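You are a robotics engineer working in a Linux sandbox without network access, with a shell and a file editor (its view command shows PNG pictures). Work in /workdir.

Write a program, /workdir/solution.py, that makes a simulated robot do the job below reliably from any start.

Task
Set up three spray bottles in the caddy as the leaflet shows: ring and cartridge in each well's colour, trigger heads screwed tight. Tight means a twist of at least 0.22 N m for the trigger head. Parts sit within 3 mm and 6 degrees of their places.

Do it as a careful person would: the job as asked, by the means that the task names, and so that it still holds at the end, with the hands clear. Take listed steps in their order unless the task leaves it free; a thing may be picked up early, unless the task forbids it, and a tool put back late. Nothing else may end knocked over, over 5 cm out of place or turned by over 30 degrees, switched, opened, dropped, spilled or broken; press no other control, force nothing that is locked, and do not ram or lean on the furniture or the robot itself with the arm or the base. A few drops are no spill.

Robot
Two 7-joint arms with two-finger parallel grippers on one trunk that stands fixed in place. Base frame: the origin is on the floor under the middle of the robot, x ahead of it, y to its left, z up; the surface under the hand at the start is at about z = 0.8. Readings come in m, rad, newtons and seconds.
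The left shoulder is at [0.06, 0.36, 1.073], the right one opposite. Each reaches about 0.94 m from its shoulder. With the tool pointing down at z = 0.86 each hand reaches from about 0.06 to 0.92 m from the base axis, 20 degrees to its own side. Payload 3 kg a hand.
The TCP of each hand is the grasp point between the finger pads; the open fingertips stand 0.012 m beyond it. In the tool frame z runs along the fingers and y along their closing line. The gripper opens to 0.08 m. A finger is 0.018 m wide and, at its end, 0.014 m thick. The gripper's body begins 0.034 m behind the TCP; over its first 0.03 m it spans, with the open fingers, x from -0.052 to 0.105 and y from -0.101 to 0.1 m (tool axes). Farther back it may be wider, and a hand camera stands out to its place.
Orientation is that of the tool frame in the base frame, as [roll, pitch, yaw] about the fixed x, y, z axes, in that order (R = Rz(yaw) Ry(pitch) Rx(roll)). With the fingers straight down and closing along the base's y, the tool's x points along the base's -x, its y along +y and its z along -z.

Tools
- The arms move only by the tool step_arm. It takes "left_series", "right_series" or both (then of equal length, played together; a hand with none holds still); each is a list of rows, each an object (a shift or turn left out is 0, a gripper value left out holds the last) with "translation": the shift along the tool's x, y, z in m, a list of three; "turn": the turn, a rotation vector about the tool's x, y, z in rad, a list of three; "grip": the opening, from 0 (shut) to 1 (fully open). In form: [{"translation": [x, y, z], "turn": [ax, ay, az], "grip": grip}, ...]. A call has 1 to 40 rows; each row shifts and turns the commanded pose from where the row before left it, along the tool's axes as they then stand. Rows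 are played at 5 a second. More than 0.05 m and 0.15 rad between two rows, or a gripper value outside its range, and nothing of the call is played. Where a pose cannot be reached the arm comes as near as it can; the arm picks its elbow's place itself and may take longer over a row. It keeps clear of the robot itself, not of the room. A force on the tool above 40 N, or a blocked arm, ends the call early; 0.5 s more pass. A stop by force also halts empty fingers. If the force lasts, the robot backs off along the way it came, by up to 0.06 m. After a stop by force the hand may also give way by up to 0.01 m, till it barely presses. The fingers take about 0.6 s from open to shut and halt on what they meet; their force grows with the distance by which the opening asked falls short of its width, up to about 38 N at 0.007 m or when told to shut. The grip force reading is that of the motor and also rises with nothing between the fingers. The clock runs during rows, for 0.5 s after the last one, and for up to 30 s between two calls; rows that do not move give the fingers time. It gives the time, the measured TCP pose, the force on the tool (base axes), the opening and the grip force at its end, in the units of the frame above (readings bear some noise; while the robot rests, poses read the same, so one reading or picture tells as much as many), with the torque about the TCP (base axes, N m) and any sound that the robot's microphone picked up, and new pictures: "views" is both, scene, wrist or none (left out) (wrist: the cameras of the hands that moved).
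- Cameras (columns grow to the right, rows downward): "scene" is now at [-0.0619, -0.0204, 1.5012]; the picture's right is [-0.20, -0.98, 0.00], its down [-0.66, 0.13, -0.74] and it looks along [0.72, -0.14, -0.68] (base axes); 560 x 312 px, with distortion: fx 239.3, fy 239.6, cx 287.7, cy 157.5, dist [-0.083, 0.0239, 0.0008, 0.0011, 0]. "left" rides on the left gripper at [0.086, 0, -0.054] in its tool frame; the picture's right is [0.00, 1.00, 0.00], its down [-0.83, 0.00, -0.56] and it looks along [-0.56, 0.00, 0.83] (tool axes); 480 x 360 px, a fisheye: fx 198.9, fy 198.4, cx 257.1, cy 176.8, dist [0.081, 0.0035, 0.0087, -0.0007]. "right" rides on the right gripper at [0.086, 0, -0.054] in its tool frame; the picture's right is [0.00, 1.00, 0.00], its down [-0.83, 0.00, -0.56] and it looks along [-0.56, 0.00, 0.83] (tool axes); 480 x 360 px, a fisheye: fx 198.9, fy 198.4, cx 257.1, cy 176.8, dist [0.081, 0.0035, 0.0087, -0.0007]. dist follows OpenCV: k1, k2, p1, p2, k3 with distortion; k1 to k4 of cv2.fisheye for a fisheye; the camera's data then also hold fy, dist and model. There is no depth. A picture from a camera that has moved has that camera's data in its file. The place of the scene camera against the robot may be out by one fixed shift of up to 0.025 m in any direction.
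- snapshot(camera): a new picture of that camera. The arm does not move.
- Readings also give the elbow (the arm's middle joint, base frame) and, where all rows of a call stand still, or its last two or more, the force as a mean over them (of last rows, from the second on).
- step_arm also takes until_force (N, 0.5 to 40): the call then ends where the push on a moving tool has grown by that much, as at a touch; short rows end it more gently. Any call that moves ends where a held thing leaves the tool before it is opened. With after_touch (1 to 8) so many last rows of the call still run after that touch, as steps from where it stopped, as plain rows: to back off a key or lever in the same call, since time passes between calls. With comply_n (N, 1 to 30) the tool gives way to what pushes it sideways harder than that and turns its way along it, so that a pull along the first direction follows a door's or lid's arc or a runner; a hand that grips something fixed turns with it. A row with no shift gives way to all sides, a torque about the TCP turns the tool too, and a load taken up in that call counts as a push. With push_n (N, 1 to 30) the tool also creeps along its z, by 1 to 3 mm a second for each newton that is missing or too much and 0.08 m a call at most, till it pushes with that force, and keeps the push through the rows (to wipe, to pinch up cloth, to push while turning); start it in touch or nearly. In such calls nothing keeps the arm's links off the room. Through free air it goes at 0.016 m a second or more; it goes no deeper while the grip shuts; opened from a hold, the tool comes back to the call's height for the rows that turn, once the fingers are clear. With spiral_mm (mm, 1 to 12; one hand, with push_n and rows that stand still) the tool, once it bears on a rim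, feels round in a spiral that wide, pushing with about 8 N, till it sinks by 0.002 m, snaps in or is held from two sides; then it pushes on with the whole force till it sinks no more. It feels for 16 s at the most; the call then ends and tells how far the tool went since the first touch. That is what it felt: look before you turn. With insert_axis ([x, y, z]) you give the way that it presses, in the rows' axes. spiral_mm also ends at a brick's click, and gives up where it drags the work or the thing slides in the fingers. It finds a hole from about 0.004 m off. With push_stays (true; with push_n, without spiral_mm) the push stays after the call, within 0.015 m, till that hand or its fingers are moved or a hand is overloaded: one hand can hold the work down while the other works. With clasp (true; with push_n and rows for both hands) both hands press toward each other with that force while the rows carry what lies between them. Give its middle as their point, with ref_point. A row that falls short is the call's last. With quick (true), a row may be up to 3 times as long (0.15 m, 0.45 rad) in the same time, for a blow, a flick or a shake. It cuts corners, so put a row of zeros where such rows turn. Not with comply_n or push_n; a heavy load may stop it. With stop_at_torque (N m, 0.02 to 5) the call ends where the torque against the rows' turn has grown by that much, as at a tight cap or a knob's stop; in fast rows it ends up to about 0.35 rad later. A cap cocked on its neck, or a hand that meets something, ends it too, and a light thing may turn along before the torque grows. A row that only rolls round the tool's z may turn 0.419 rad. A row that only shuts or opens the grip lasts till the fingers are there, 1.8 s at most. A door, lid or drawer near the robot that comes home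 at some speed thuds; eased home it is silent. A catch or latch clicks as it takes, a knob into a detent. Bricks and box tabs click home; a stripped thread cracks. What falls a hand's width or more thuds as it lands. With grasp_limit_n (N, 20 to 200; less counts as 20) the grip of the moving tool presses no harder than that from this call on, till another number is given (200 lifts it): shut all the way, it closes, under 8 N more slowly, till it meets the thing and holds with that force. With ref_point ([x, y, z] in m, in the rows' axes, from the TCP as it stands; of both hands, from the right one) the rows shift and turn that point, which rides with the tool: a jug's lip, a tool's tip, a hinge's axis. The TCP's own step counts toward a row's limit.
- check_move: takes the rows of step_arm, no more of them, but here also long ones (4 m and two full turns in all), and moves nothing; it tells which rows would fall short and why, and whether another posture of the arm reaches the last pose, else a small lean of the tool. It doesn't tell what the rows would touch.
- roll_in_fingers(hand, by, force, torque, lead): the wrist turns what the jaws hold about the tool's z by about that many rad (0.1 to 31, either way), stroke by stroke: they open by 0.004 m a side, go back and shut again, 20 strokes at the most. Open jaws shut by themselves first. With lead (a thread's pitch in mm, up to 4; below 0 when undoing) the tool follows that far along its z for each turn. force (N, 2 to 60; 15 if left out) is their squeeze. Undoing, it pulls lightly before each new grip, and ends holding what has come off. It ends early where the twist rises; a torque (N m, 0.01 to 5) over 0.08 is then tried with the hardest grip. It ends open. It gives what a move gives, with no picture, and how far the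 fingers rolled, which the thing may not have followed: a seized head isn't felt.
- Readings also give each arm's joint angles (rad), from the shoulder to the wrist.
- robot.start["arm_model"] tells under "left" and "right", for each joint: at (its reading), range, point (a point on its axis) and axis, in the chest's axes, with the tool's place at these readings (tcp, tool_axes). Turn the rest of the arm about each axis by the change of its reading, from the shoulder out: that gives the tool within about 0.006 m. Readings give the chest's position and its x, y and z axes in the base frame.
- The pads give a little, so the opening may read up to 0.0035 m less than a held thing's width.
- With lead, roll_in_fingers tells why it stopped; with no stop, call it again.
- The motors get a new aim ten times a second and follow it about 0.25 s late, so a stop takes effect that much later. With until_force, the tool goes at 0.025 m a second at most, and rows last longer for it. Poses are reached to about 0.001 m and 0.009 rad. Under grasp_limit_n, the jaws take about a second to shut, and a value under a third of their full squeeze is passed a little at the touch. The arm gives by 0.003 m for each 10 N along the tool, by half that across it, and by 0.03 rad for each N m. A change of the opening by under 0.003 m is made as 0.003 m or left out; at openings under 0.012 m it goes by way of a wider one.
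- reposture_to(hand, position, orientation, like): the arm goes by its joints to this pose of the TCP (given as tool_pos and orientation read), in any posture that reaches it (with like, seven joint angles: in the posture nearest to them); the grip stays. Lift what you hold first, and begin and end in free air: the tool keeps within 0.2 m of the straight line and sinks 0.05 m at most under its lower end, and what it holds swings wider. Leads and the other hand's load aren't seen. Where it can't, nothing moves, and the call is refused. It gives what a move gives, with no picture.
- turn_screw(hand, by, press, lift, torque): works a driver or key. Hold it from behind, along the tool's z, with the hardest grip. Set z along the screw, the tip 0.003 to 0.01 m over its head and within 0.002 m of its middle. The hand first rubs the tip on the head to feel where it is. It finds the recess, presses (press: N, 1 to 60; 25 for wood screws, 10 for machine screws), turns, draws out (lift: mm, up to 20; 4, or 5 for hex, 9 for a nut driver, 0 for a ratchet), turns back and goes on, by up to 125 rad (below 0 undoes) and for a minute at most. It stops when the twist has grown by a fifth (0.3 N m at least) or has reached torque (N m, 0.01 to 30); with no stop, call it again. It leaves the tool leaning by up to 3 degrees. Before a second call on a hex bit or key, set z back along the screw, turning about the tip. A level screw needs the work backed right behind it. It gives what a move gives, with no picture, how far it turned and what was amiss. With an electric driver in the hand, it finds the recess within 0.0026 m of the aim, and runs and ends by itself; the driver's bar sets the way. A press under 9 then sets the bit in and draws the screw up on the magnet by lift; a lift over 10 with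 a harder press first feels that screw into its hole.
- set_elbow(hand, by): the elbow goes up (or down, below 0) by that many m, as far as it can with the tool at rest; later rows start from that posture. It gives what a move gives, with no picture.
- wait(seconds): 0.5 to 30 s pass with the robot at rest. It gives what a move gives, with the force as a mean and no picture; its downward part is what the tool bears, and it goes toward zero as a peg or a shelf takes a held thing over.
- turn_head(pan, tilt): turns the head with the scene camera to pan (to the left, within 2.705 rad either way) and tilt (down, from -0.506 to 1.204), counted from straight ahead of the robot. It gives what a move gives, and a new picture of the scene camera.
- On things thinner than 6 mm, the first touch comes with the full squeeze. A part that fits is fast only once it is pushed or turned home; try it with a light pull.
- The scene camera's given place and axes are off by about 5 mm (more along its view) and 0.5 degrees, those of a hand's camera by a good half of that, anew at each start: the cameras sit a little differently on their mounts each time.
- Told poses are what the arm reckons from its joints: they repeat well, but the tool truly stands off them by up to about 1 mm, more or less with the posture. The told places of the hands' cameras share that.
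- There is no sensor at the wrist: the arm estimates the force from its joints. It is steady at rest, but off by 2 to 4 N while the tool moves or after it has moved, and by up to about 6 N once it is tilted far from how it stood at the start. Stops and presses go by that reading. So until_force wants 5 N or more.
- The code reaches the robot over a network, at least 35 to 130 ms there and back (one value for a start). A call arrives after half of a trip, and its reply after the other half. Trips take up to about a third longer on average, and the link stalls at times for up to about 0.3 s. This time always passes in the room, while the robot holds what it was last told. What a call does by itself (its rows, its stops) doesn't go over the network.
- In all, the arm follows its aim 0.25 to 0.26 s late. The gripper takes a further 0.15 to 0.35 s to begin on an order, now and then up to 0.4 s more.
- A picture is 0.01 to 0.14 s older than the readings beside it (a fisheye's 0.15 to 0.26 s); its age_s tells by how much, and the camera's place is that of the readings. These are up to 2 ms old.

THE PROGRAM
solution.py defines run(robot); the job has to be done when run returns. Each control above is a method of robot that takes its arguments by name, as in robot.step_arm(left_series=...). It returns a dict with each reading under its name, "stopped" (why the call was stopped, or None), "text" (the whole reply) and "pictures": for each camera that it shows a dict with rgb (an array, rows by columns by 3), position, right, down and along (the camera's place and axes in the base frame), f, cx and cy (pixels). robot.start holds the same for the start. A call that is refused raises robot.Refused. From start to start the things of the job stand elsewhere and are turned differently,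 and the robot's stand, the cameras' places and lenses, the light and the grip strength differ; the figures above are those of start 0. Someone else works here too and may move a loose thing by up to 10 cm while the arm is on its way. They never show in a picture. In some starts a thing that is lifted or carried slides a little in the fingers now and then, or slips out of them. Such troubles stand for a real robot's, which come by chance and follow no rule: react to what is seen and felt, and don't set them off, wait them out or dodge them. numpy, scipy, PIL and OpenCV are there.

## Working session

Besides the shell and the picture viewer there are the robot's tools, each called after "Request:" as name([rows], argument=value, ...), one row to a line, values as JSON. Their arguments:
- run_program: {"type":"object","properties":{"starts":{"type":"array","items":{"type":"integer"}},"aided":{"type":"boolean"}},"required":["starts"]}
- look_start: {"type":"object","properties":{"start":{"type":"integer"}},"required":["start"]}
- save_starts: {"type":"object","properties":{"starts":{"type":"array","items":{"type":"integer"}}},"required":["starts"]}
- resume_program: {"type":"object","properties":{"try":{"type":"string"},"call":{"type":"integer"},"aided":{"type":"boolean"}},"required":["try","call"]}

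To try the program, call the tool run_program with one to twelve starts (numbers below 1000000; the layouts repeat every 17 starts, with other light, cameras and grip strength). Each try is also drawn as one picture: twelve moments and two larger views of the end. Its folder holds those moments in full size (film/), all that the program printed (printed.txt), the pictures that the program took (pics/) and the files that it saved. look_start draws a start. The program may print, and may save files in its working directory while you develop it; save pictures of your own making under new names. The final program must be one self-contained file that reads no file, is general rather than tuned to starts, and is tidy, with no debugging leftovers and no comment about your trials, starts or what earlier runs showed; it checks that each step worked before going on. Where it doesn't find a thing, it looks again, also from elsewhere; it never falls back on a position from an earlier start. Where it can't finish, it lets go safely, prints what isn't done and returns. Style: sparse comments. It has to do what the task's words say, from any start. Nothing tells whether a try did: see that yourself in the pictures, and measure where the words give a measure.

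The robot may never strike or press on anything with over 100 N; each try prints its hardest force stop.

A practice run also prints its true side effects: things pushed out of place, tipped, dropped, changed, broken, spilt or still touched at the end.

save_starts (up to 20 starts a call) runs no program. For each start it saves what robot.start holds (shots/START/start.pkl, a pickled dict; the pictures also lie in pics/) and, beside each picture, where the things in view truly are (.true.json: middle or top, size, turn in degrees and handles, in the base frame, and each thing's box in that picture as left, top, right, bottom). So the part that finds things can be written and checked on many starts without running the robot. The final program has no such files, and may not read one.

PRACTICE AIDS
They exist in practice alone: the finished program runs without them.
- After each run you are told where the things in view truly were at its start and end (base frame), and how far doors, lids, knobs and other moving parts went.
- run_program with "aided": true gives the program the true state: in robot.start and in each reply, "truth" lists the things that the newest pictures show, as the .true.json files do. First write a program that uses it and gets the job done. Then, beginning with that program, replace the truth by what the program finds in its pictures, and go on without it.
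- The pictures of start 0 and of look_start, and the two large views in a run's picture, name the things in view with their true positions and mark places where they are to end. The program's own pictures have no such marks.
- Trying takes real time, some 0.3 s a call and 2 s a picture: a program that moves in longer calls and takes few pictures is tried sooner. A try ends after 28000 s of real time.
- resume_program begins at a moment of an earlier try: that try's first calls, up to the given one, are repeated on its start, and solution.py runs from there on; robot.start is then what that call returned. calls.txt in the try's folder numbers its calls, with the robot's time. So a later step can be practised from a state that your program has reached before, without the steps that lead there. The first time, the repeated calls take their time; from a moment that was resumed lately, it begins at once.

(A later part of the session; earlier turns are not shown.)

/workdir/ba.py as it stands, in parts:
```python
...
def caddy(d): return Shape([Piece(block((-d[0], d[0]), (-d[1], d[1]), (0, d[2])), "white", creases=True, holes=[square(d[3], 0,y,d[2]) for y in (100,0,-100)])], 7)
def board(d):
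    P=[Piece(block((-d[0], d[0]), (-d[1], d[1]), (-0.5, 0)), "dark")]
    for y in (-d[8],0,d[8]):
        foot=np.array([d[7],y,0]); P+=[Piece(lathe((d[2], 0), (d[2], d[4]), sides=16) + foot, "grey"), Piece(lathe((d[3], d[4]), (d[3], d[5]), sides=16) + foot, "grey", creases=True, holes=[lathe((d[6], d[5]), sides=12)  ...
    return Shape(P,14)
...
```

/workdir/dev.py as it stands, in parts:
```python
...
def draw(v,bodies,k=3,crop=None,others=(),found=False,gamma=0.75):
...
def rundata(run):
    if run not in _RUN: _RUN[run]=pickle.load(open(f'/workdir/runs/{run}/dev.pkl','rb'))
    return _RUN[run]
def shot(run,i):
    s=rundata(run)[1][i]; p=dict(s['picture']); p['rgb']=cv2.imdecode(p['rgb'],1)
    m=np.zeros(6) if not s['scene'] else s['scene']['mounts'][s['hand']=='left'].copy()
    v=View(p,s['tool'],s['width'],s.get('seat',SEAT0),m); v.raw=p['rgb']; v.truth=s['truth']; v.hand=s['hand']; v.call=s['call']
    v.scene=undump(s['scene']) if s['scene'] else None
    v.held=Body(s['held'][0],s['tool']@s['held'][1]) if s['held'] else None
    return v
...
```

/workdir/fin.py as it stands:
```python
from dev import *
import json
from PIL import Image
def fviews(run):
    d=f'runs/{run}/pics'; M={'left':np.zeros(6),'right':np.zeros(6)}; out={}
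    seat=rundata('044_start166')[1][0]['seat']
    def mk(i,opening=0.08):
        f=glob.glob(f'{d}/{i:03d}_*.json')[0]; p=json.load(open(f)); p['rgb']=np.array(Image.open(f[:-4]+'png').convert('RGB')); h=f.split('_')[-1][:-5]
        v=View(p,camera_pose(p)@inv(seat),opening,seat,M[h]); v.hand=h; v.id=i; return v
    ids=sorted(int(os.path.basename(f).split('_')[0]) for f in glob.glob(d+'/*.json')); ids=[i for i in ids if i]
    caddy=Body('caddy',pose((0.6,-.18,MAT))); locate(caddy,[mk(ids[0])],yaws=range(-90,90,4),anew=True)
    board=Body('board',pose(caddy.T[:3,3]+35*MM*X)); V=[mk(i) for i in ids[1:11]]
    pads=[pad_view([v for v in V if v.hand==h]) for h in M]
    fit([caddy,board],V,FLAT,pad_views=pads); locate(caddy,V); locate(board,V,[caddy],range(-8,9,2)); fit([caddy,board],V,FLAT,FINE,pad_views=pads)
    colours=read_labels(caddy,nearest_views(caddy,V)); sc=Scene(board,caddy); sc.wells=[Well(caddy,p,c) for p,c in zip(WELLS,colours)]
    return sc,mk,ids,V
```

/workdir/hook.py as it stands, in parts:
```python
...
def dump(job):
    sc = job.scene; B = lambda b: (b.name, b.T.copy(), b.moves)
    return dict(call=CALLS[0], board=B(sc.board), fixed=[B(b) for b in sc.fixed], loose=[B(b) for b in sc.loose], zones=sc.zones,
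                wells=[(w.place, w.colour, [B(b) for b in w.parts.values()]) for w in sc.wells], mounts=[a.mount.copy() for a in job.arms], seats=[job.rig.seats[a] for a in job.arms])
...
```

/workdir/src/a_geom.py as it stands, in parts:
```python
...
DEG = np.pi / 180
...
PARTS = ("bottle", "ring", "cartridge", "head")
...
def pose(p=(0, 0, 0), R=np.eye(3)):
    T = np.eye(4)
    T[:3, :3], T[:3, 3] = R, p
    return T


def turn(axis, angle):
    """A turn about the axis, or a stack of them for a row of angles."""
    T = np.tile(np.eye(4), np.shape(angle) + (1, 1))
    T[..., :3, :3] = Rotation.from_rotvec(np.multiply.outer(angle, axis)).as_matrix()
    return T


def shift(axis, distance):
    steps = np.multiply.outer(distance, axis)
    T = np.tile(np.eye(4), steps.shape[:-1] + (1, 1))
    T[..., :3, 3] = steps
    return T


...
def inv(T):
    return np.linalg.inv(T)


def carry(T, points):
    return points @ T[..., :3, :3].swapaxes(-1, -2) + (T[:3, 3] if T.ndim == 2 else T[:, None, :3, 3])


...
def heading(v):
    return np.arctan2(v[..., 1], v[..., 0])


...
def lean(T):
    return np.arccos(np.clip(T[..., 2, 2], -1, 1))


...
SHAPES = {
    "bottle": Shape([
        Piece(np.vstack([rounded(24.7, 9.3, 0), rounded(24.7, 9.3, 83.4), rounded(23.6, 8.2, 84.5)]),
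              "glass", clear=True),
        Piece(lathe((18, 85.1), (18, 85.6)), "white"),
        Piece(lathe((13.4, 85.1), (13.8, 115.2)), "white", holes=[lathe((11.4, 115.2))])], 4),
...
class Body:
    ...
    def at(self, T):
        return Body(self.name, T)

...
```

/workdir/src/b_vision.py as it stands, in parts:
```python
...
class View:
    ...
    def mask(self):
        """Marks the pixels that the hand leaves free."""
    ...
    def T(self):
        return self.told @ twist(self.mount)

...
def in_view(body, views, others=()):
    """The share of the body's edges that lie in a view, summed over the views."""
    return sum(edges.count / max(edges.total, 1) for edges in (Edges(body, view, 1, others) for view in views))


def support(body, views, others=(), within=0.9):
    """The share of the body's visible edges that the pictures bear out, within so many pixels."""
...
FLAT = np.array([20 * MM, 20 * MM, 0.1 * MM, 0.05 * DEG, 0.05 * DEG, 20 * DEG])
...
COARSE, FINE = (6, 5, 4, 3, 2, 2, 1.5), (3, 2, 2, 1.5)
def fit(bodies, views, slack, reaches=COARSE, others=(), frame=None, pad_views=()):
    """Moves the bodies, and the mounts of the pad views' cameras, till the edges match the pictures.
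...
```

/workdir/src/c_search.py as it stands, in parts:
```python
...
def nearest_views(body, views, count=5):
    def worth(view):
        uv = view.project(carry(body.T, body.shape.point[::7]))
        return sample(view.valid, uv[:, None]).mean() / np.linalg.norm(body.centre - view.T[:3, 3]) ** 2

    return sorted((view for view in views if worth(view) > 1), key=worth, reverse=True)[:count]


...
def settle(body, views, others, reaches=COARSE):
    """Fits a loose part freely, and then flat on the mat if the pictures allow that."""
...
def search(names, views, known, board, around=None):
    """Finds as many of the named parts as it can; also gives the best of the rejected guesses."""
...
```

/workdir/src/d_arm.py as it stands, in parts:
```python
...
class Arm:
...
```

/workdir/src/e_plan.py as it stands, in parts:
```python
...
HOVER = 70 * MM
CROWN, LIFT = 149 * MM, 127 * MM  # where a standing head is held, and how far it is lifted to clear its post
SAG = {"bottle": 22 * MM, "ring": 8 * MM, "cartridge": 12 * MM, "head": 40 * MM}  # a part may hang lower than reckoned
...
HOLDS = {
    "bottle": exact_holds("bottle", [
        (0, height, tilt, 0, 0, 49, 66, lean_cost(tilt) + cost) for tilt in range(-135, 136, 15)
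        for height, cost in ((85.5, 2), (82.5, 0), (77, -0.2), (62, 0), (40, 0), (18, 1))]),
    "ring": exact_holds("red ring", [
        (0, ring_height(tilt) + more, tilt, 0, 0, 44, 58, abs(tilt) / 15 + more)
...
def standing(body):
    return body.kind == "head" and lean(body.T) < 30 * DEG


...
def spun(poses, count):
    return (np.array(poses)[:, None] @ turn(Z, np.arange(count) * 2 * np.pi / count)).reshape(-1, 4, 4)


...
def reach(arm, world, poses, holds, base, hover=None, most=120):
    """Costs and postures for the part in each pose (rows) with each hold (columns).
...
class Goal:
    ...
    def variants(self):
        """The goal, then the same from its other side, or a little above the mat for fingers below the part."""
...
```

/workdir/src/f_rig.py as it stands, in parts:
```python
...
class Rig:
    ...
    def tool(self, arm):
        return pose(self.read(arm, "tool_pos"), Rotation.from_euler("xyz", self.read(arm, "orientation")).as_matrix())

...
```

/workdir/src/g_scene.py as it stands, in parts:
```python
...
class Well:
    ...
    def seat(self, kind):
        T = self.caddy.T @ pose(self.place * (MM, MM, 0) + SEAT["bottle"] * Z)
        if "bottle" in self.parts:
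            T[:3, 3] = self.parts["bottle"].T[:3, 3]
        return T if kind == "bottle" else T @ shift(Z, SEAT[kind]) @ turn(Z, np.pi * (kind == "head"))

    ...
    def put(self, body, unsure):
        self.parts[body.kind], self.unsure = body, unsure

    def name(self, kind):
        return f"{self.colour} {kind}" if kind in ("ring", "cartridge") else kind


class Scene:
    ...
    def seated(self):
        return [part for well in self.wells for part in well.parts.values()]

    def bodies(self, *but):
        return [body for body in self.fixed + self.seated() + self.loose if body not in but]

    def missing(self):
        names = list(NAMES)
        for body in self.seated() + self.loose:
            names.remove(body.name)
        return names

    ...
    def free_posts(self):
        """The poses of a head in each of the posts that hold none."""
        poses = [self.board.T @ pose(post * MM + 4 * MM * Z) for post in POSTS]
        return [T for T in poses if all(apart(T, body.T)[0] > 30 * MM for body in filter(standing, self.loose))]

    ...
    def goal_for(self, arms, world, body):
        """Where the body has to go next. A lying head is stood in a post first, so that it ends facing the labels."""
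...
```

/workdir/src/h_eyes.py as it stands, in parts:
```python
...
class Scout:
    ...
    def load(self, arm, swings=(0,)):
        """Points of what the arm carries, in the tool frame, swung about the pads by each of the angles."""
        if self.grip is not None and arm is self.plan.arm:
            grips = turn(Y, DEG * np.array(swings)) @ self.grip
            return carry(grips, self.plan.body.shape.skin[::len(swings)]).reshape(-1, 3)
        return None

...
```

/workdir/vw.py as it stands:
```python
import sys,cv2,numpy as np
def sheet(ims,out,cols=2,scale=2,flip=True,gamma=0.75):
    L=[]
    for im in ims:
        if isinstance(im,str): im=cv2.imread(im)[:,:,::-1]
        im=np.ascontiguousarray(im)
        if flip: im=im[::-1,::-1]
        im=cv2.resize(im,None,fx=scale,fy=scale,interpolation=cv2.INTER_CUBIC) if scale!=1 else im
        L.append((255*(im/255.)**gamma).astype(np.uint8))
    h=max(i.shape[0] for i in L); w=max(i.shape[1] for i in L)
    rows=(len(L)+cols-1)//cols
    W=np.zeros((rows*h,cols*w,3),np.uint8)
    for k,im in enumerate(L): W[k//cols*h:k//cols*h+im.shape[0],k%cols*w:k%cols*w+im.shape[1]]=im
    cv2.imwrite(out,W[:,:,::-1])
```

```bash
cd /workdir && cat > t70.py <<'E'
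from fin import *
run='052_start236'
sc,mk,ids,V=fviews(run)
arms=[]
import pickle
st=None
for f in glob.glob('shots/*/start.pkl')[:1]: st=pickle.load(open(f,'rb'))
print(sorted(glob.glob('shots/*'))[:40])
arms=[Arm(s,st) for s in ('right','left')]
print(sc.caddy.T, sc.board.T)
for w in sc.wells:
    for k in PARTS:
        if k=='head' and w.colour=='red': continue
        w.put(Body(w.name(k),w.seat(k)),False)
for i in (360,368,375,449,455,461,466,485,406):
    v=mk(i); print(i, v.tool[:3,3], Rotation.from_matrix(v.tool[:3,:3]).as_euler('xyz',True))
v=mk(449,0.045)
best=None
for place in sc.free_posts():
    gs=[Body('head',T) for T in spun([place],36)]
    g=max(gs,key=lambda g:support(g,[v],[],2)); fit([g],[v],FLAT,COARSE); g.score=support(g,[v],[]); print(g.T[:3,3],heading(g.T[:3,0])/DEG,lean(g.T)/DEG,g.score)
    if not best or g.score>best.score: best=g
sc.loose=[best]
world=sc.world(best)
goal=sc.goal_for(arms,world,best)
holds=HOLDS['standing head']
print(holds.cost)
for arm in arms:
    pick,q=reach(arm,world,best.T[None],holds,holds.cost,shift(Z,LIFT)); print(arm.side,pick)
    for g in goal.variants():
        place,qq=reach(arm,world,g.poses,holds,holds.cost*0+g.cost[:,None],g.hover); print(place[0], place[1:].min(0))
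pickle.dump((best.T,),open('t70.pkl','wb'))
E
python t70.py
```

```text
['shots/0', 'shots/1', 'shots/10', 'shots/11', 'shots/12', 'shots/13', 'shots/14', 'shots/15', 'shots/16', 'shots/2', 'shots/3', 'shots/4', 'shots/5', 'shots/6', 'shots/7', 'shots/8', 'shots/9']
[[ 1.      0.001   0.0001  0.6348]
 [-0.001   1.     -0.0013 -0.2291]
 [-0.0001  0.0013  1.      0.8123]
 [ 0.      0.      0.      1.    ]] [[ 1.      0.0013 -0.002   0.6698]
 [-0.0013  1.     -0.0018 -0.2291]
 [ 0.002   0.0018  1.      0.8124]
 [ 0.      0.      0.      1.    ]]
360 [ 0.7662 -0.4169  0.9231] [176.9518 -85.6696  77.7717]
368 [ 0.7859 -0.3498  1.0351] [179.9911  -0.2186 -14.3302]
375 [ 0.6846 -0.3299  1.1109] [ 179.8399    0.2436 -100.3869]
449 [ 0.7671 -0.4192  0.9246] [179.2457 -85.1779  75.8218]
455 [ 0.7835 -0.35    1.0352] [179.9322  -0.2021 161.5145]
461 [ 0.6847 -0.1303  1.1116] [ 179.9249   -0.0179 -100.8833]
466 [ 0.6343 -0.1294  1.0493] [ 179.9985   -2.4982 -100.9206]
485 [ 0.6334 -0.1266  1.0333] [-178.4897   -0.3073  170.2641]
406 [ 0.6344 -0.3287  1.0351] [-179.8444    0.6431  167.4599]
[ 0.7846 -0.3508  0.8164] 166.0548698939697 0.154650758675892 0.5481002548019795
[ 0.7855 -0.2294  0.8166] -157.44469764347576 0.1565234857332235 0.23802477092773583
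[ 0.7848 -0.1144  0.8168] -122.03705257234994 0.1558227003321376 0.25230606430816116
[ 0. 13. 13. 10. 23. 23.]
right [[ 0.6516     inf 13.6012 10.317      inf 23.308 ]]
[2.1648 2.2146 2.2102    inf 4.762     inf] [62.1618 62.2204 62.2072 62.1618 62.2072 62.2146]
[5.1648 5.2146 5.2102    inf 7.762     inf] [65.1618 65.2204 65.2072 65.1618 65.2072 65.2146]
left [[inf inf inf inf inf inf]]
[inf inf inf inf inf inf] [    inf 63.4736 63.7768     inf 63.7768 63.4736]
[17.6026     inf     inf  6.6489     inf     inf] [66.6439 66.4736 66.7768 66.6439 66.7768 66.4736]
```

```bash
cd /workdir && cat > t71.py <<'E'
from fin import *
run='052_start236'
sc,mk,ids,V=fviews(run)
for w in sc.wells:
    for k in PARTS:
        if k=='head' and w.colour=='red': continue
        w.put(Body(w.name(k),w.seat(k)),False)
print(SHAPES['head'].enough)
O=[sc.board]+sc.bodies()
ims=[]
for i,op in ((449,.045),(455,.044)):
  v=mk(i,op)
  for h in (165,-15):
    g=Body('head',pose((.7846,-.35,.8164))@turn(Z,h*DEG)); fit([g],[v],FLAT,COARSE,O); g.score=support(g,[v],O); print(i,h,g.T[:3,3],heading(g.T[:3,0])/DEG,lean(g.T)/DEG,g.score)
    ims.append(draw(v,[g],2,(g.centre+.03*Z,110),O))
for i in (406,411,424,429):
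    v=mk(i); print(i,v.tool[:3,3], Rotation.from_matrix(v.tool[:3,:3]).as_euler('xyz',True))
cv2.imwrite('v/a.png',np.hstack(ims)[...,::-1])
E
python t71.py; cat src/c_search.py
```

```text
0.5
449 165 [ 0.7844 -0.351   0.8164] 166.39333232520974 0.000341883846472521 0.7045619316621986
449 -15 [ 0.7844 -0.351   0.8164] -11.62724240128959 0.0007517567859098636 0.37167584961222894
455 165 [ 0.7837 -0.3498  0.8164] 167.03819402406475 0.0012624720046312472 0.7253387128742343
455 -15 [ 0.784  -0.3499  0.8164] -12.361766617422754 0.0027717989893623085 0.4649110568395891
406 [ 0.6344 -0.3287  1.0351] [-179.8444    0.6431  167.4599]
411 [ 0.8439 -0.2512  0.899 ] [ 176.6715    0.7639 -145.3984]
424 [ 0.6896 -0.4697  0.9025] [176.3027   8.5663 158.9195]
429 [ 0.723  -0.4765  0.899 ] [-179.8806   15.876   -18.4818]


# ---------------------------------------------------------------- finding things

CELL, LEVEL, STEPS = 2.5 * MM, 4 * MM, 96
LYING = {"bottle": 90, "cartridge": 86, "head": 101}
RING_FLIP = shift(Z, 12 * MM) @ turn(Y, np.pi)


class Mosaic:
    """The views laid over each other on level planes: five tones and the doubled edge angle, in whole steps.

    A thing is matched at its own level, or raised by each of the lifts.
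    """

    def __init__(self, views, low, high, lifts=(0,)):
        self.views, self.low, self.lifts, self.levels = views, np.asarray(low[:2]), lifts, {}
        self.size = 4 * np.ceil((np.asarray(high[:2]) - self.low) / CELL / 4).astype(int)

    def level(self, k):
        if k in self.levels:
            return self.levels[k]
        i, j = np.mgrid[1.5:self.size[0]:4, 1.5:self.size[1]:4]
        points = np.dstack([self.low[0] + CELL * i, self.low[1] + CELL * j, np.full(i.shape, k * LEVEL)])
        total, weights = 0.0, 1.0
        for view in self.views:
            near = np.linalg.norm(points - view.T[:3, 3], axis=2, keepdims=True) ** -4
            fine = cv2.resize(np.dstack([view.project(points), near]).astype(np.float32), None, fx=4, fy=4)
            uv = fine[..., :2]
            weight = fine[..., 2] * cv2.erode(sample(view.valid, uv), None)
            rgb = sample(view.rgb, uv)
            gx, gy = (cv2.Sobel(rgb, -1, *order, scale=0.125) for order in ((0, 1), (1, 0)))
            xx, yy, xy = (cv2.transform(product, np.ones((1, 3))) for product in (gx * gx, gy * gy, gx * gy))
            edge = np.dstack([xx - yy, 2 * xy]) / (xx + yy + np.float32(2 * view.grain) ** 2)[..., None]
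            total = total + weight[..., None] * np.dstack([sample(view.tones, uv), edge])
            weights = weights + weight
        mean = cv2.GaussianBlur(total / weights[..., None], (0, 0), 0.8)
        self.levels[k] = np.round(np.moveaxis(mean, 2, 0) * STEPS).astype(np.int8, order="C")
        return self.levels[k]

    def gather(self, points, channel, weights):
        """The weighted sum of a channel over the points, moved from the origin to each cell."""
        cells, index = np.unique(np.round(points / (CELL, CELL, LEVEL)).astype(int), axis=0, return_inverse=True)
        nx, ny = self.size
        total = np.zeros((len(self.lifts), nx, ny), np.float32)
        for (i, j, k), weight in zip(cells, np.bincount(index.ravel(), weights) / STEPS):
            moved = np.s_[channel, max(i, 0):nx + min(i, 0), max(j, 0):ny + min(j, 0)]
            for lift, part in zip(self.lifts, total[:, max(-i, 0):nx - max(i, 0), max(-j, 0):ny - max(j, 0)]):
                cv2.scaleAdd(self.level(k + lift)[moved].astype(np.float32), weight, part, part)
        return total

    def mean(self, points, channel):
        points = points[::len(points) // 30 + 1]
        return self.gather(points, channel, np.ones(len(points)) / len(points)) if len(points) else 0.0

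    def match(self, body):
        shape, R = body.shape, body.T[:3, :3]
        bulk = np.linalg.norm(shape.point - shape.middle, axis=1) < (65 * MM if body.kind == "head" else 1)
        seen, rim = shape.outline(carry(inv(body.T), body.centre + Z))
        seen, rim = seen[bulk[seen]], rim[bulk[seen]]
        run = shape.tangent[seen] @ R.T
        across = unit(np.cross(run, Z))
        across *= np.sign(np.sum(across * (shape.out[seen] @ R.T), 1))[:, None]
        points, angle = carry(body.T, shape.point[seen]), 2 * heading(across)
        flat = np.linalg.norm(run[:, :2], axis=1)
        flat /= flat.sum()
        score = self.gather(points, 5, flat * np.cos(angle)) + self.gather(points, 6, flat * np.sin(angle))
        inside = carry(body.T, shape.point - 2 * MM * shape.out)
        for channel in sorted(set(shape.channel) - {-1}, reverse=True) if shape.opaque else ():
            own = self.mean(inside[bulk & (shape.channel == channel)], channel)
            score += own - self.mean((points + 5 * MM * across)[rim & (shape.channel[seen] == channel)], channel)
            if channel < len(COLOURS):
                score *= np.minimum(4 * own, 1)
        return score

    def peaks(self, name, poses, count, allowed=None):
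        """The best matches of the named thing, lying in one of the poses."""
        places = self.low + CELL * np.dstack(np.indices(self.size))
        barred, matches, found = np.zeros(self.size, bool) if allowed is None else ~allowed(places), [], []
        for T in poses:
            scores = self.match(Body(name, T))
            best = np.where(barred, -np.inf, scores.max(0))
            for _ in range(min(count, 8)):
                i, j = np.unravel_index(best.argmax(), best.shape)
                lift = self.lifts[scores[:, i, j].argmax()]
                matches.append((best[i, j], pose(np.r_[places[i, j], LEVEL * lift]) @ T, places[i, j]))
                best[max(i - 8, 0):i + 9, max(j - 8, 0):j + 9] = -np.inf
        scores, poses, places = map(np.array, zip(*matches))
        attitudes = np.hstack([poses[:, :3, 2], poses[:, 2, :3]])
        while len(found) < count and scores[k := scores.argmax()] > -np.inf:
            found.append(Body(name, poses[k]))
            alike = np.linalg.norm(attitudes - attitudes[k], axis=1) < 0.6
            scores[alike & (abs(places - places[k]).max(1) < 8.5 * CELL)] = -np.inf
        return found


def resting(name, tipped, floor, yaws, spins=None):
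    """Poses of a thing with its middle over the origin and its lowest point on the floor (degrees)."""
    shape, poses = SHAPES[name], []
    for spin in spins or ((-90, 90) if name == "head" else (0,)):
        attitude = turn(Y, tipped * DEG) @ turn(Z, spin * DEG)
        x, y, _ = carry(attitude, shape.middle)
        T = pose((-x, -y, floor - carry(attitude, shape.corners)[:, 2].min())) @ attitude
        poses += [turn(Z, yaw * DEG) @ T for yaw in yaws]
    return poses


def rests(name, usual):
    """Groups of poses in which a part usually lies, or else may lie."""
    def tipped(angle, floor, step):
        return resting(name, angle, floor, range(0, 360, step))

    kind = name.split()[-1]
    if usual:
        return [tipped(LYING["head"], MAT, 12) if kind == "head" else
                resting(name, 0, MAT, range(0, 90, 15) if kind == "bottle" else [0])]
    if kind == "ring":
        return [tipped(0, COUNTER, 360) + tipped(28, COUNTER, 45), tipped(90, MAT, 24) + tipped(90, COUNTER, 24)]
    if kind == "cartridge":
        return [tipped(86, COUNTER, 20) + tipped(86, MAT, 20), tipped(180, MAT, 360) + tipped(0, COUNTER, 360)]
    if kind == "bottle":
        return [tipped(20, COUNTER, 30), tipped(90, COUNTER, 12), tipped(90, MAT, 12)]
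    return [tipped(101, MAT, 12), tipped(89, COUNTER, 12) + tipped(101, COUNTER, 12), tipped(114, COUNTER, 12),
            tipped(180, MAT, 24)]


def tumbles(name):
    """Poses in all attitudes, for a part that has fallen."""
    kind = name.split()[-1]
    spins = range(0, {"head": 360, "bottle": 90}.get(kind, 1), 24)
    return [T for tipped in np.arange(0, 91 if kind == "ring" else 181, 22.5) for T in resting(
        name, tipped, COUNTER, np.arange(0, 359, 360 / max(round(16 * np.sin(tipped * DEG)), 1)), spins)]


def nearest_views(body, views, count=5):
    def worth(view):
        uv = view.project(carry(body.T, body.shape.point[::7]))
        return sample(view.valid, uv[:, None]).mean() / np.linalg.norm(body.centre - view.T[:3, 3]) ** 2

    return sorted((view for view in views if worth(view) > 1), key=worth, reverse=True)[:count]


def overlap(a, b):
    if np.linalg.norm(a.centre - b.centre) > a.shape.radius + b.shape.radius:
        return False
    points = carry(inv(b.T) @ a.T, np.array([piece.centre for piece in a.shape.pieces] + [a.shape.middle]))
    return any((piece.depth(points) > 0).any() for piece in b.shape.pieces)


def settle(body, views, others, reaches=COARSE):
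    """Fits a loose part freely, and then flat on the mat if the pictures allow that."""
    views = nearest_views(body, views)
    fit([body], views, FREE, reaches, others)
    body.T = body.T @ RING_FLIP if body.kind == "ring" and lean(body.T) > 90 * DEG else body.T
    body.score = support(body, views, others)
    if body.kind != "head" and lean(body.T) < 14 * DEG and abs(body.T[2, 3] - MAT) < 6 * MM:
        flat = body.at(pose(np.r_[body.centre[:2], MAT]) @ turn(Z, heading(body.T[:3, 0])))
        fit([flat], views, FLAT, FINE, others)
        score = support(flat, views, others)
        if score > body.score - 0.05:
            body.T, body.score = flat.T, score


def polish(body, views, others):
    """Fits a part that does not stand flat again from turned poses, and keeps the best."""
    def attempt(poses):
        for other in map(body.at, poses):
            settle(other, views, others)
            if other.score > body.score + 0.01:
                body.T, body.score = other.T, other.score

    if body.kind == "head":
        attempt(body.T @ turn(Z, DEG * np.array([180, 150, 210])))
    if lean(body.T) > 1 * DEG:
        about, angle = pose(body.middle), (10 if body.kind == "head" else 22) * DEG
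        attempt([about @ turn(axis, angle) @ inv(about) @ body.T for axis in np.vstack([np.eye(3), -np.eye(3)])])


def contacts(body, board, others, reach):
    """The points of the body that lie so near to the floors or to the other bodies."""
    skin = body.skin
    gaps = cKDTree(np.vstack([other.skin for other in others])).query(skin, distance_upper_bound=2 * reach)[0]
    return skin[np.minimum(gaps - 2 * MM, box_gaps(carry(inv(board.T), skin), FLOORS)) < reach]


def could_rest(body, board, others):
    """Whether the body has its middle over what it touches, and no edge of another one runs through it."""
    offsets = contacts(body, board, others, 5 * MM) - body.middle
    edges = np.vstack([carry(inv(body.T) @ other.T, other.shape.point) for other in others])
    return ((offsets @ lathe((1, 0)).T).max(0, initial=-1).min() > -6 * MM
            and all(piece.depth(edges).max() < 5 * MM for piece in body.shape.pieces))


def search(names, views, known, board, around=None):
    """Finds as many of the named parts as it can; also gives the best of the rejected guesses."""
    def allowed(places):
        local = (places - board.T[:2, 3]) @ board.T[:2, :2]
        free = (abs(local[..., 0]) < 0.215) & (abs(local[..., 1]) < 0.56)
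        for body in known + found:
            if body.kind in PARTS:
                free &= np.linalg.norm(places - body.middle[:2], axis=2) > 22 * MM
        return free

    def fits_in(body):
        return body.name in missing and not any(
            overlap(body, other) or other.kind in PARTS and overlap(other, body) for other in known + found)

    def guesses(name, usual):
        for poses in rests(name, usual):
            yield from mosaic.peaks(name, poses, missing.count(name) + (2 if usual else 4), allowed)

    def fallen(name):
        """Guesses in any attitude and at any height."""
        raised = Mosaic(views, around - 0.19, around + 0.19, range(0, 25, 3))
        return [body for body in raised.peaks(name, tumbles(name), 400, allowed)
                if len(contacts(body, board, known + found, 11 * MM))]

    def sift(bodies, margin, plausible=lambda body: True, polished=0):
        bodies = list(filter(fits_in, bodies))
        for body in bodies:
            settle(body, views, known + found)
        for body in sorted(bodies, key=lambda body: -body.score)[:polished] * 2:
            polish(body, views, known + found)
        candidates.extend(filter(plausible, bodies))
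        candidates.sort(key=lambda body: -body.score)
        for body in candidates:
            if body.score > body.shape.enough + margin and fits_in(body):
                polish(body, views, known + found)
                found.append(body)
                missing.remove(body.name)

    middle, span = (board.T[:3, 3], (0.27, 0.6, 0)) if around is None else (around, (0.2, 0.2, 0))
    mosaic = Mosaic(views, middle - span, middle + span)
    missing, found, candidates = list(names), [], []
    for usual in (True, False):
        sift((body for name in sorted(set(missing)) for body in guesses(name, usual)), 0.12 * usual)
    for name in sorted(set(missing)) if around is not None else ():
        sift(fallen(name), 0.05, lambda body: in_view(body, views) > 1.5 and could_rest(body, board, known + found), 8)
    return found, [body for body in candidates if fits_in(body)]


def locate(body, views, others=(), yaws=range(-40, 41, 4), anew=False):
    """Fits the caddy or the board, searching around its pose if it is not there. Tells if it was found."""
    def guesses():
        if not anew:
            yield body.at(body.T)
        if yaws:
            poses = [pose(MAT * Z, body.T[:3, :3]) @ turn(Z, yaw * DEG) for yaw in yaws]
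            span = 0.22 + body.shape.radius
            yield from Mosaic(views, body.T[:3, 3] - span, body.T[:3, 3] + span).peaks(body.name, poses, 4)

    for guess in guesses():
        fit([guess], views, FLAT, COARSE, others)
        if support(guess, views, others) > body.shape.enough and in_view(guess, views, others) > 0.3:
            body.T = guess.T
            return True
    return False


def locate_leaflet(board, views):
    guesses = [Body("leaflet", board.T @ pose((x, y, COUNTER - MAT)) @ turn(Z, yaw * DEG))
               for x in (-0.04, 0, 0.04) for y in (0.62, 0.65, 0.68) for yaw in (-12, -4, 4, 12)]
    for guess in guesses:
        fit([guess], views, 3 * FLAT, (20, 14, 9, 6, 4))
        guess.score = support(guess, views)
    return max(guesses, key=lambda guess: guess.score)


def read_labels(caddy, views):
    """Turns the caddy's frame so that the labels lie at its -x, and gives the colour of each well."""
    patch, readings = block((-33, -31, -29), range(-14, 15, 2), [0]), []
    for T in (caddy.T, caddy.T @ turn(Z, np.pi)):
        tints = np.zeros((len(WELLS), len(COLOURS)))
        for view, (k, well) in itertools.product(views, enumerate(WELLS)):
            uv = view.project(carry(T, (patch + well) * MM))[:, None]
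            tints[k] += (sample(view.tones[..., :3], uv)[:, 0] * sample(view.valid, uv)).mean(0) / len(views)
        readings += [(tints[range(3), order].min(), T, order) for order in itertools.permutations(range(3))]
    tint, caddy.T, order = max(readings, key=lambda reading: reading[0])
    return [COLOURS[k] for k in order] if tint > 0.02 else None
```

View /workdir/v/a.png

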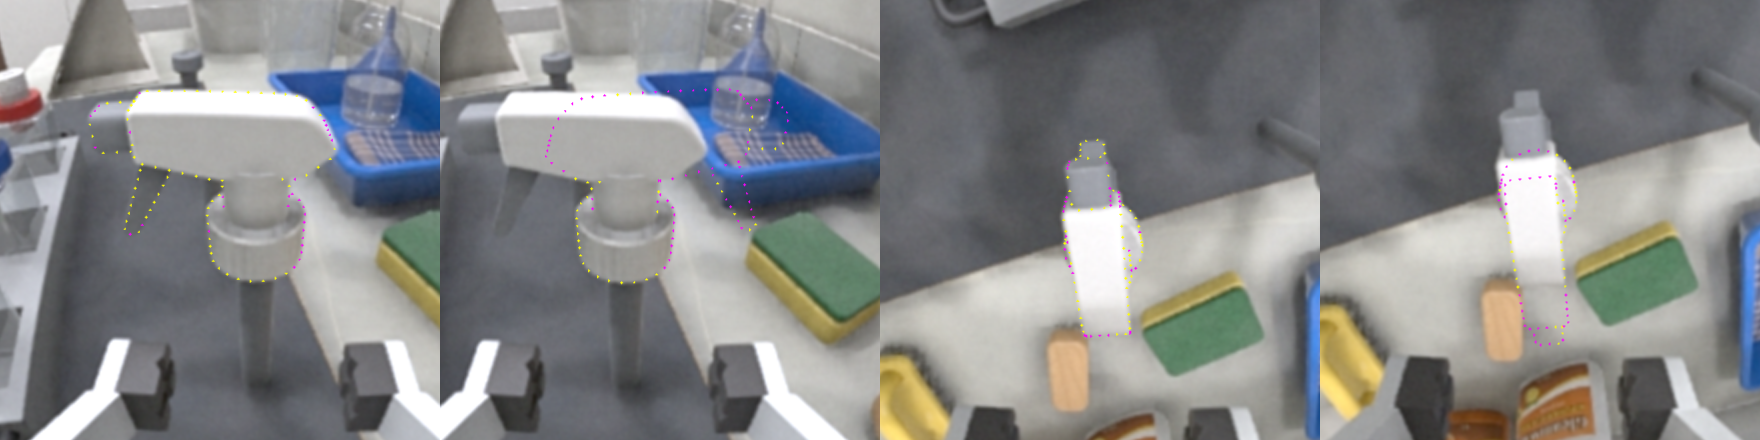

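```bash
cd /workdir && cat > t72.py <<'E'
from fin import *
run='052_start236'
sc,mk,ids,V=fviews(run)
for v in V: v.mask()
found,rej=search(sc.missing(),V,[sc.board]+sc.bodies(),sc.board)
for b in found:
    if b.kind=='head':
        f=b.at(b.T@turn(Z,np.pi)); settle(f,V,[sc.board]+sc.bodies()+[o for o in found if o is not b])
        print(b.name,b.centre,'x',b.T[:3,0],'z',b.T[:3,2],round(b.score,2),'flipped',round(f.score,2),f.T[:3,0])
print(len(found),[(b.name,round(b.score,2)) for b in found])
heads=[b for b in found if b.kind=='head']
pickle.dump([b.T for b in heads],open('t72.pkl','wb'))
v=mk(411,.045); O=[sc.board]+sc.bodies()
ims=[]
b=min(heads,key=lambda b:np.linalg.norm(b.centre-v.tool[:3,3]))
for T in (b.T,b.T@turn(Z,np.pi)):
    g=b.at(T); fit([g],[v],FLAT,COARSE,O); print(support(g,[v],O)); ims.append(draw(v,[g],2,(g.centre,110),O))
for v in nearest_views(b,V)[:2]: ims.append(draw(v,[b],4,(b.centre,55),O))
cv2.imwrite('v/a.png',np.hstack(ims)[...,::-1])
E
python t72.py; cat src/b_vision.py
```

```text
head [ 0.7352 -0.384   0.8361] x [ 0.9556 -0.2941  0.0168] z [-0.2848 -0.937  -0.2024] 0.82 flipped 0.6 [-0.9411  0.3129 -0.1285]
head [ 0.8187 -0.3525  0.8371] x [ 0.9979 -0.0629  0.0163] z [-0.058  -0.9751 -0.2139] 0.75 flipped 0.54 [-0.9981  0.0562  0.024 ]
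head [ 0.8164 -0.2514  0.8347] x [-0.6075  0.7942  0.0149] z [ 0.7498  0.5796 -0.3191] 0.72 flipped 0.69 [ 0.5795 -0.8064 -0.1179]
12 [('green cartridge', np.float64(0.85)), ('head', np.float64(0.82)), ('blue ring', np.float64(0.8)), ('red ring', np.float64(0.79)), ('red cartridge', np.float64(0.77)), ('blue cartridge', np.float64(0.77)), ('head', np.float64(0.75)), ('green ring', np.float64(0.74)), ('bottle', np.float64(0.64)), ('bottle', np.float64(0.59)), ('bottle', np.float64(0.57)), ('head', np.float64(0.72))]
0.7670492432623564
0.5639950771324692


# ---------------------------------------------------------------- pictures

def hand_pieces(opening):
    pieces = [Piece(block((-20.5, 20.5), (-104, 104), (-110, -35)), "grey")]
    gap = opening / MM / 2
    for side in (-1, 1):
        tip = block((-10.5, 10.5), (gap - 0.5, gap + 15), (-6, 14))
        root = block((-14, 14), (gap + 6, gap + 30), (-36, -20))
        pieces.append(Piece(np.vstack([tip, root]) * (1, side, 1), "grey"))
    return pieces


def camera_pose(picture):
    axes = np.c_[picture["right"], picture["down"], picture["along"]]
    return pose(picture["position"], Rotation.from_matrix(axes).as_matrix())


class View:
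    """A picture of a hand's fisheye, which sits at `seat` on the tool; its views share the correction `mount`."""

    def __init__(self, picture, tool, opening, seat, mount):
        self.told, self.tool, self.mount = tool @ seat, tool, mount
        self.focus = np.array([picture["f"], picture["fy"]])
        self.middle = np.array([picture["cx"], picture["cy"]])
        self.dist = np.r_[np.asarray(picture["dist"])[::-1], 1]
        self.raw = np.asarray(picture["rgb"])
        self.opening = opening
        self.mask()
        self.develop(self.raw.astype(np.float32))

    def mask(self):
        """Marks the pixels that the hand leaves free."""
        size = self.raw.shape
        v, u = np.mgrid[1.5:size[0]:4, 1.5:size[1]:4]
        flat = (np.c_[u.ravel(), v.ravel()] - self.middle) / self.focus
        table = np.linspace(0, 1.4, 100)
        angle = np.interp(np.linalg.norm(flat, axis=1), table * np.polyval(self.dist, table ** 2), table)
        in_tool = inv(self.tool) @ self.T
        far = carry(in_tool, np.c_[unit(flat) * np.sin(angle)[:, None], np.cos(angle)])
        free = angle < 62 * DEG
        for piece in hand_pieces(self.opening):
            free &= ~piece.hides(in_tool[:3, 3], far)
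        free = cv2.resize(free.reshape(u.shape).astype(np.float32), size[1::-1])
        free[:3], free[-3:], free[:, :3], free[:, -3:] = 0, 0, 0, 0
        self.valid = (free > 0.9).astype(np.float32)

    def develop(self, rgb):
        pixels = rgb[self.valid > 0]
        grey = pixels[np.ptp(pixels, axis=1) < 0.25 * pixels.max(1)]
        rgb = rgb / grey.mean(0)
        rgb /= np.percentile(rgb.mean(2)[self.valid > 0], 92)
        self.rgb = cv2.GaussianBlur(rgb, (0, 0), 0.6).astype(np.float32)
        low, middle, high = np.moveaxis(np.sort(self.rgb, 2), 2, 0)
        hues = np.clip(2.5 * (self.rgb - middle[..., None]) / (high[..., None] + 0.15) - 0.15, 0, 1)
        self.tones = np.dstack([hues, np.minimum(low, 1.3), 1 - np.minimum(high, 1.0)])
        steps = np.linalg.norm(self.rgb[:, 1:] - self.rgb[:, :-1], axis=2)
        self.grain = np.percentile(steps[self.valid[:, 1:] > 0], 35)

    @property
    def T(self):
        return self.told @ twist(self.mount)

    def project(self, points):
        T = self.T
        q = (points - T[:3, 3]) @ T[:3, :3]
        r = np.hypot(q[..., 0], q[..., 1]) + 1e-9
        angle = np.minimum(np.arctan2(r, q[..., 2]), 1.5)
        return q[..., :2] * (angle * np.polyval(self.dist, angle ** 2) / r)[..., None] * self.focus + self.middle


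def pad_view(views):
    """The mean of one camera's views with open fingers: it shows the pads against an even ground."""
    mean = copy.copy(views[0])
    mean.develop(np.mean([view.raw for view in views], 0, np.float32))
    mean.valid = np.ones_like(mean.valid)
    return mean


def sample(image, uv, how=cv2.INTER_LINEAR):
    return cv2.remap(image, uv.astype(np.float32), None, how)


class Edges:
    """Where a body's edges should lie in a view, and where the picture has them."""

    def __init__(self, body, view, reach, others=()):
        shape, eye = body.shape, view.T[:3, 3]
        seen, rim = shape.outline(carry(inv(body.T), eye))
        self.total = len(seen)
        points = carry(body.T, shape.point[seen])
        uv = view.project(points)
        keep = sample(view.valid, uv[:, None])[:, 0] > 0.99 if len(seen) else np.zeros(0, bool)
        for other in others:
            if keep.any() and np.linalg.norm(np.cross(other.centre - eye, unit(body.centre - eye))) < (
                    other.shape.radius + shape.radius):
                keep[keep] = ~other.hides(eye, points[keep])
        self.count = keep.sum()
        if self.count < 6:
            self.count = 0
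            return
        seen, rim, uv, self.points = seen[keep], rim[keep], uv[keep], points[keep]
        slope = (view.project(self.points[:, None] + 1e-5 * np.eye(3)) - uv[:, None]) / 1e-5
        run, out = (np.einsum("ni,nij->nj", v[seen] @ body.T[:3, :3].T, slope) for v in (shape.tangent, shape.out))
        self.length = np.linalg.norm(run, axis=1) / np.linalg.norm(slope, axis=(1, 2)) * np.sqrt(2)
        run = unit(run)
        normal = run[:, ::-1] * (1, -1)
        normal *= np.where(np.sum(normal * out, 1) < 0, -1, 1)[:, None]
        self.slope = np.einsum("nij,nj->ni", slope, normal)
        self.uv, self.normal = uv, normal
        self.trace(view, run, np.where(rim, shape.channel[seen], -1), reach)

    def trace(self, view, run, channel, reach):
        steps = np.arange(-np.ceil(reach) - 1.5, np.ceil(reach) + 1.6, 0.5)
        line = self.uv[:, None] + steps[:, None] * self.normal[:, None]
        rgb = sum(sample(view.rgb, line + s * run[:, None], cv2.INTER_CUBIC) for s in (-1, 0, 1)) / 3
        strength = np.linalg.norm(rgb[:, 2:] - rgb[:, :-2], axis=2)
        tones = np.dstack([sample(view.tones[..., :4], line), sample(view.tones[..., 4], line)])
        tone = tones[np.arange(self.count), :, channel]
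        falls = (tone[:, :-2] > tone[:, 2:]) | (channel < 0)[:, None]
        rows, steps = np.arange(self.count), steps[2:-2]
        inner = strength[:, 1:-1]
        peak = (inner >= strength[:, :-2]) & (inner > strength[:, 2:])
        merit = peak * np.where(falls[:, 1:-1], 1, np.where(channel < 3, 0.05, 0.2)[:, None])
        merit = merit * np.sqrt(inner) * np.exp(-0.7 * (steps / reach) ** 2)
        best = merit.argmax(1)
        a, b, c = (strength[rows, best + k] for k in range(3))
        self.miss = steps[best] + 0.25 * (a - c) / np.minimum(a - 2 * b + c, -1e-6)
        self.trust = (merit[rows, best] > 0) * b ** 2 / (b ** 2 + (2.5 * view.grain) ** 2) * np.minimum(self.length, 1)
        self.trust *= np.where(falls[rows, best + 1], 1, np.where(channel < 3, 0.05, 0.5))


def in_view(body, views, others=()):
    """The share of the body's edges that lie in a view, summed over the views."""
    return sum(edges.count / max(edges.total, 1) for edges in (Edges(body, view, 1, others) for view in views))


def support(body, views, others=(), within=0.9):
    """The share of the body's visible edges that the pictures bear out, within so many pixels."""
    found = expected = 0.0
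    for view in views:
        edges = Edges(body, view, 3, others)
        if edges.count:
            weight = 1 / np.linalg.norm(body.centre - view.T[:3, 3]) ** 2
            found += weight * np.sum(edges.trust * np.exp(-(edges.miss / within) ** 2))
            expected += weight * np.minimum(edges.length, 1).sum()
    return found / expected if expected else 0.0


FLAT = np.array([20 * MM, 20 * MM, 0.1 * MM, 0.05 * DEG, 0.05 * DEG, 20 * DEG])
FREE = np.array([20 * MM, 20 * MM, 10 * MM, 15 * DEG, 15 * DEG, 20 * DEG])
MOUNT = np.array([2 * MM, 2 * MM, 3.5 * MM, 0.25 * DEG, 0.25 * DEG, 0.25 * DEG])
PAD_WEIGHT = 30  # the pads ride with the camera, so their edges are free of the arm's errors
COARSE, FINE = (6, 5, 4, 3, 2, 2, 1.5), (3, 2, 2, 1.5)


def fit(bodies, views, slack, reaches=COARSE, others=(), frame=None, pad_views=()):
    """Moves the bodies, and the mounts of the pad views' cameras, till the edges match the pictures.

    The slack tells how far a body may shift and turn, about the frame's origin and axes.
    """
    mounts = [view.mount for view in pad_views]
    size = 6 * (len(bodies) + len(mounts))
    spread = np.r_[np.broadcast_to(slack, (len(bodies), 6)).ravel(), np.tile(MOUNT, len(mounts))]
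    frames = [pose(body.centre) if frame is None else frame for body in bodies]
    begin = [body.T for body in bodies]
    state = np.r_[np.zeros(6 * len(bodies)), np.ravel(mounts)]
    for reach in reaches:
        sights = [(Edges(body, view, reach, [b for b in (*bodies, *others) if b is not body]), view,
                   [(i, frames[i] @ pose(state[6 * i:6 * i + 3]), 1)])
                  for (i, body), view in itertools.product(enumerate(bodies), views)]
        sights += [(Edges(Body("pads", view.tool), view, 1.5 * reach), view, []) for view in pad_views]
        blocks = []
        for edges, view, pivots in sights:
            if not edges.count:
                continue
            J = np.zeros((edges.count, size))
            pivots += [(len(bodies) + k, view.T, -1) for k, mount in enumerate(mounts) if mount is view.mount]
            for k, F, sign in pivots:
                lever = np.cross(edges.points - F[:3, 3], edges.slope)
                J[:, 6 * k:6 * k + 6] = sign * np.c_[edges.slope @ F[:3, :3], lever @ F[:3, :3]]
            blocks.append((J, edges.miss, edges.trust * (PAD_WEIGHT if view in pad_views else 1)))
        if not blocks:
            return
        J, miss, trust = (np.concatenate(part) for part in zip(*blocks))
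        step = np.zeros(size)
        for scale in (reach, reach / 2, reach / 3):
            weight = trust / (1 + ((miss - J @ step) / scale) ** 2) ** 2 / (0.25 * reach + 0.4) ** 2
            step = np.linalg.solve((J.T * weight) @ J + np.diag(spread ** -2),
                                   J.T @ (weight * miss) - state / spread ** 2)
        state += step
        for i, body in enumerate(bodies):
            body.T = frames[i] @ twist(state[6 * i:6 * i + 6]) @ inv(frames[i]) @ begin[i]
        for mount, value in zip(mounts, state[6 * len(bodies):].reshape(-1, 6)):
            mount[:] = value


def align_on_pads(view):
    """Sets the mount of a pad view's camera by the pads alone, starting from all sides."""
    tries = []
    for begin in MM * block((-6, -2, 2, 6), (-6, -2, 2, 6), (-6, 0, 6)):
        view.mount[:] = np.r_[begin, 0, 0, 0]
        fit([], [], FLAT, pad_views=[view])
        tries.append((support(Body("pads", view.tool), [view]), view.mount.copy()))
    view.mount[:] = max(tries, key=lambda found: found[0])[1]
```

View /workdir/v/a.png

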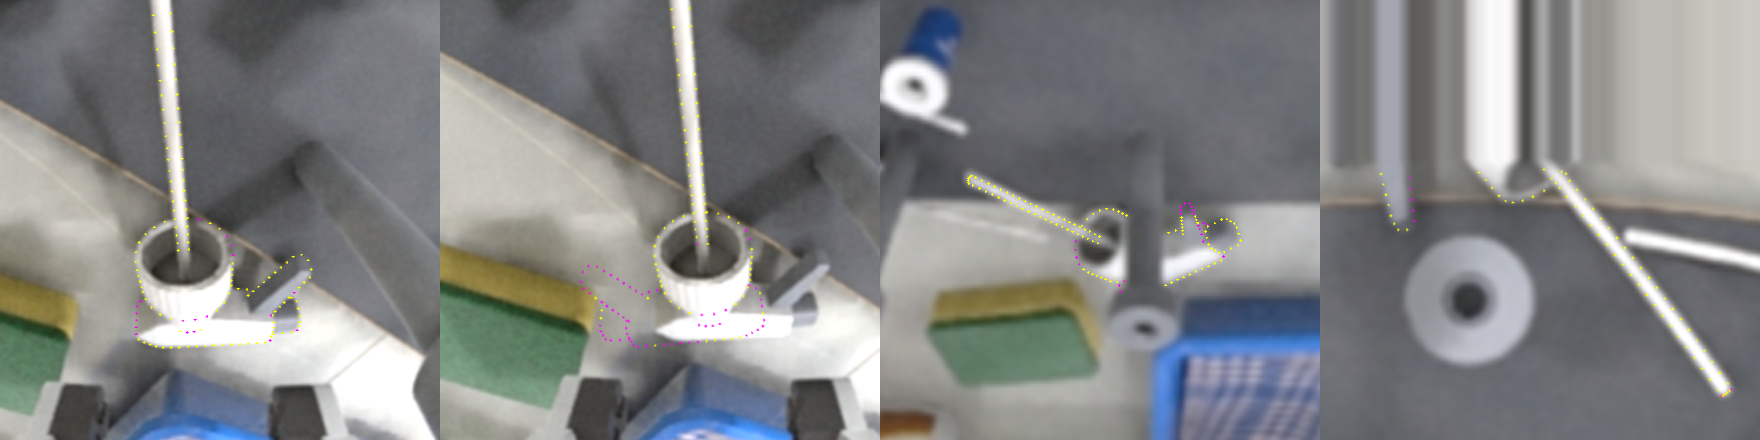

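```bash
cd /workdir && cat > t73.py <<'E'
from dev import *
from multiprocessing import Pool
def one(run):
    out=[]
    try: S=rundata(run)[1]
    except Exception as e: return out
    for i in range(12,len(S)):
        if not S[i]['scene'] or S[i]['held']: continue
        v=shot(run,i); sc=v.scene
        for b in sc.bodies():
            if b.kind!='head': continue
            tip=v.tool[:3,3]; loc=carry(inv(v.tool),b.skin)
            if np.linalg.norm(loc-(0,0,.07),axis=1).min()>.03 or in_view(b,[v],[sc.board]+sc.bodies(b))<.3: continue
            O=[sc.board]+sc.bodies(b); r=[]
            for T in (b.T,b.T@turn(Z,np.pi)):
                g=b.at(T); fit([g],[v],FLAT,COARSE,O); r.append(support(g,[v],O))
            out.append((run,i,'seated' if b in sc.seated() else 'standing' if standing(b) else 'lying',*r))
    return out
runs=[os.path.basename(os.path.dirname(f)) for f in sorted(glob.glob('runs/04[0-9]_*/dev.pkl'))]
print(len(runs))
with Pool(os.cpu_count()) as p: R=sum(p.map(one,runs),[])
pickle.dump(R,open('t73.pkl','wb'))
for kind in ('lying','standing','seated'):
    d=np.array([r[3]-r[4] for r in R if r[2]==kind]); print(kind,len(d),np.percentile(d,[0,1,2,5,10,50,90]))
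for r in sorted(R,key=lambda r:r[3]-r[4])[:25]: print(r[:3],np.round(r[3:],2))
E
nproc; time python t73.py; cat t65.py | head -40
```

```text
2
52
lying 368 [-0.3483 -0.1554  0.0153  0.0557  0.1197  0.2556  0.3293]
standing 270 [-0.1144 -0.0681 -0.0525  0.0027  0.087   0.2424  0.2994]
seated 169 [0.0166 0.0796 0.0942 0.1173 0.1347 0.2058 0.2734]
('044_start172', 43, 'lying') [0.5  0.85]
('044_start166', 13, 'lying') [0.24 0.54]
('048_start209', 21, 'lying') [0.66 0.82]
('044_start172', 14, 'lying') [0.69 0.85]
('044_start167', 81, 'lying') [0.6  0.76]
('042_start141', 58, 'standing') [0.21 0.32]
('042_start140', 67, 'standing') [0.13 0.21]
('044_start166', 79, 'standing') [0.14 0.22]
('042_start141', 57, 'standing') [0.16 0.22]
('044_start166', 49, 'standing') [0.14 0.2 ]
('044_start166', 52, 'standing') [0.16 0.21]
('042_start142', 68, 'standing') [0.17 0.22]
('042_start141', 55, 'standing') [0.28 0.32]
('047_start202', 14, 'lying') [0.18 0.22]
('044_start166', 76, 'standing') [0.2  0.23]
('042_start140', 86, 'standing') [0.18 0.21]
('044_start166', 50, 'standing') [0.11 0.13]
('042_start141', 56, 'standing') [0.22 0.24]
('042_start140', 65, 'standing') [0.13 0.14]
('042_start142', 69, 'standing') [0.22 0.23]
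('044_start162', 57, 'lying') [0.29 0.29]
('044_start160', 63, 'lying') [0.86 0.85]
('042_start140', 66, 'standing') [0.26 0.24]
('048_start212', 97, 'seated') [0.5  0.48]
('042_start142', 67, 'standing') [0.16 0.15]
from dev import *
import re,glob
for run in sorted(glob.glob('runs/049_start*')):
    L=open(run+'/log.txt').read()
    S=re.findall(r'SCREW from ([-\d.]+).*?tighten True steps (\d) tq ([-\d.]+)\n[^\n]*SCREWED to ([-\d.]+)\n(?:[^\n]*\n){0,3}?[^\n]*track head #\d+ s[\d.]+ d\[[^\]]*\] ([-\d.]+) [^\n]*yaw ([-\d.]+)',L,re.S)
    print(run[-3:],' | '.join(f'from {a} n{n} tq {t} hand {h} seen {s} true {float(y)+90:.0f} wind {float(y)+90-float(h):.1f}' for a,n,t,h,s,y in S))
real	1m29.421s
user	2m38.423s
sys	0m3.647s
```

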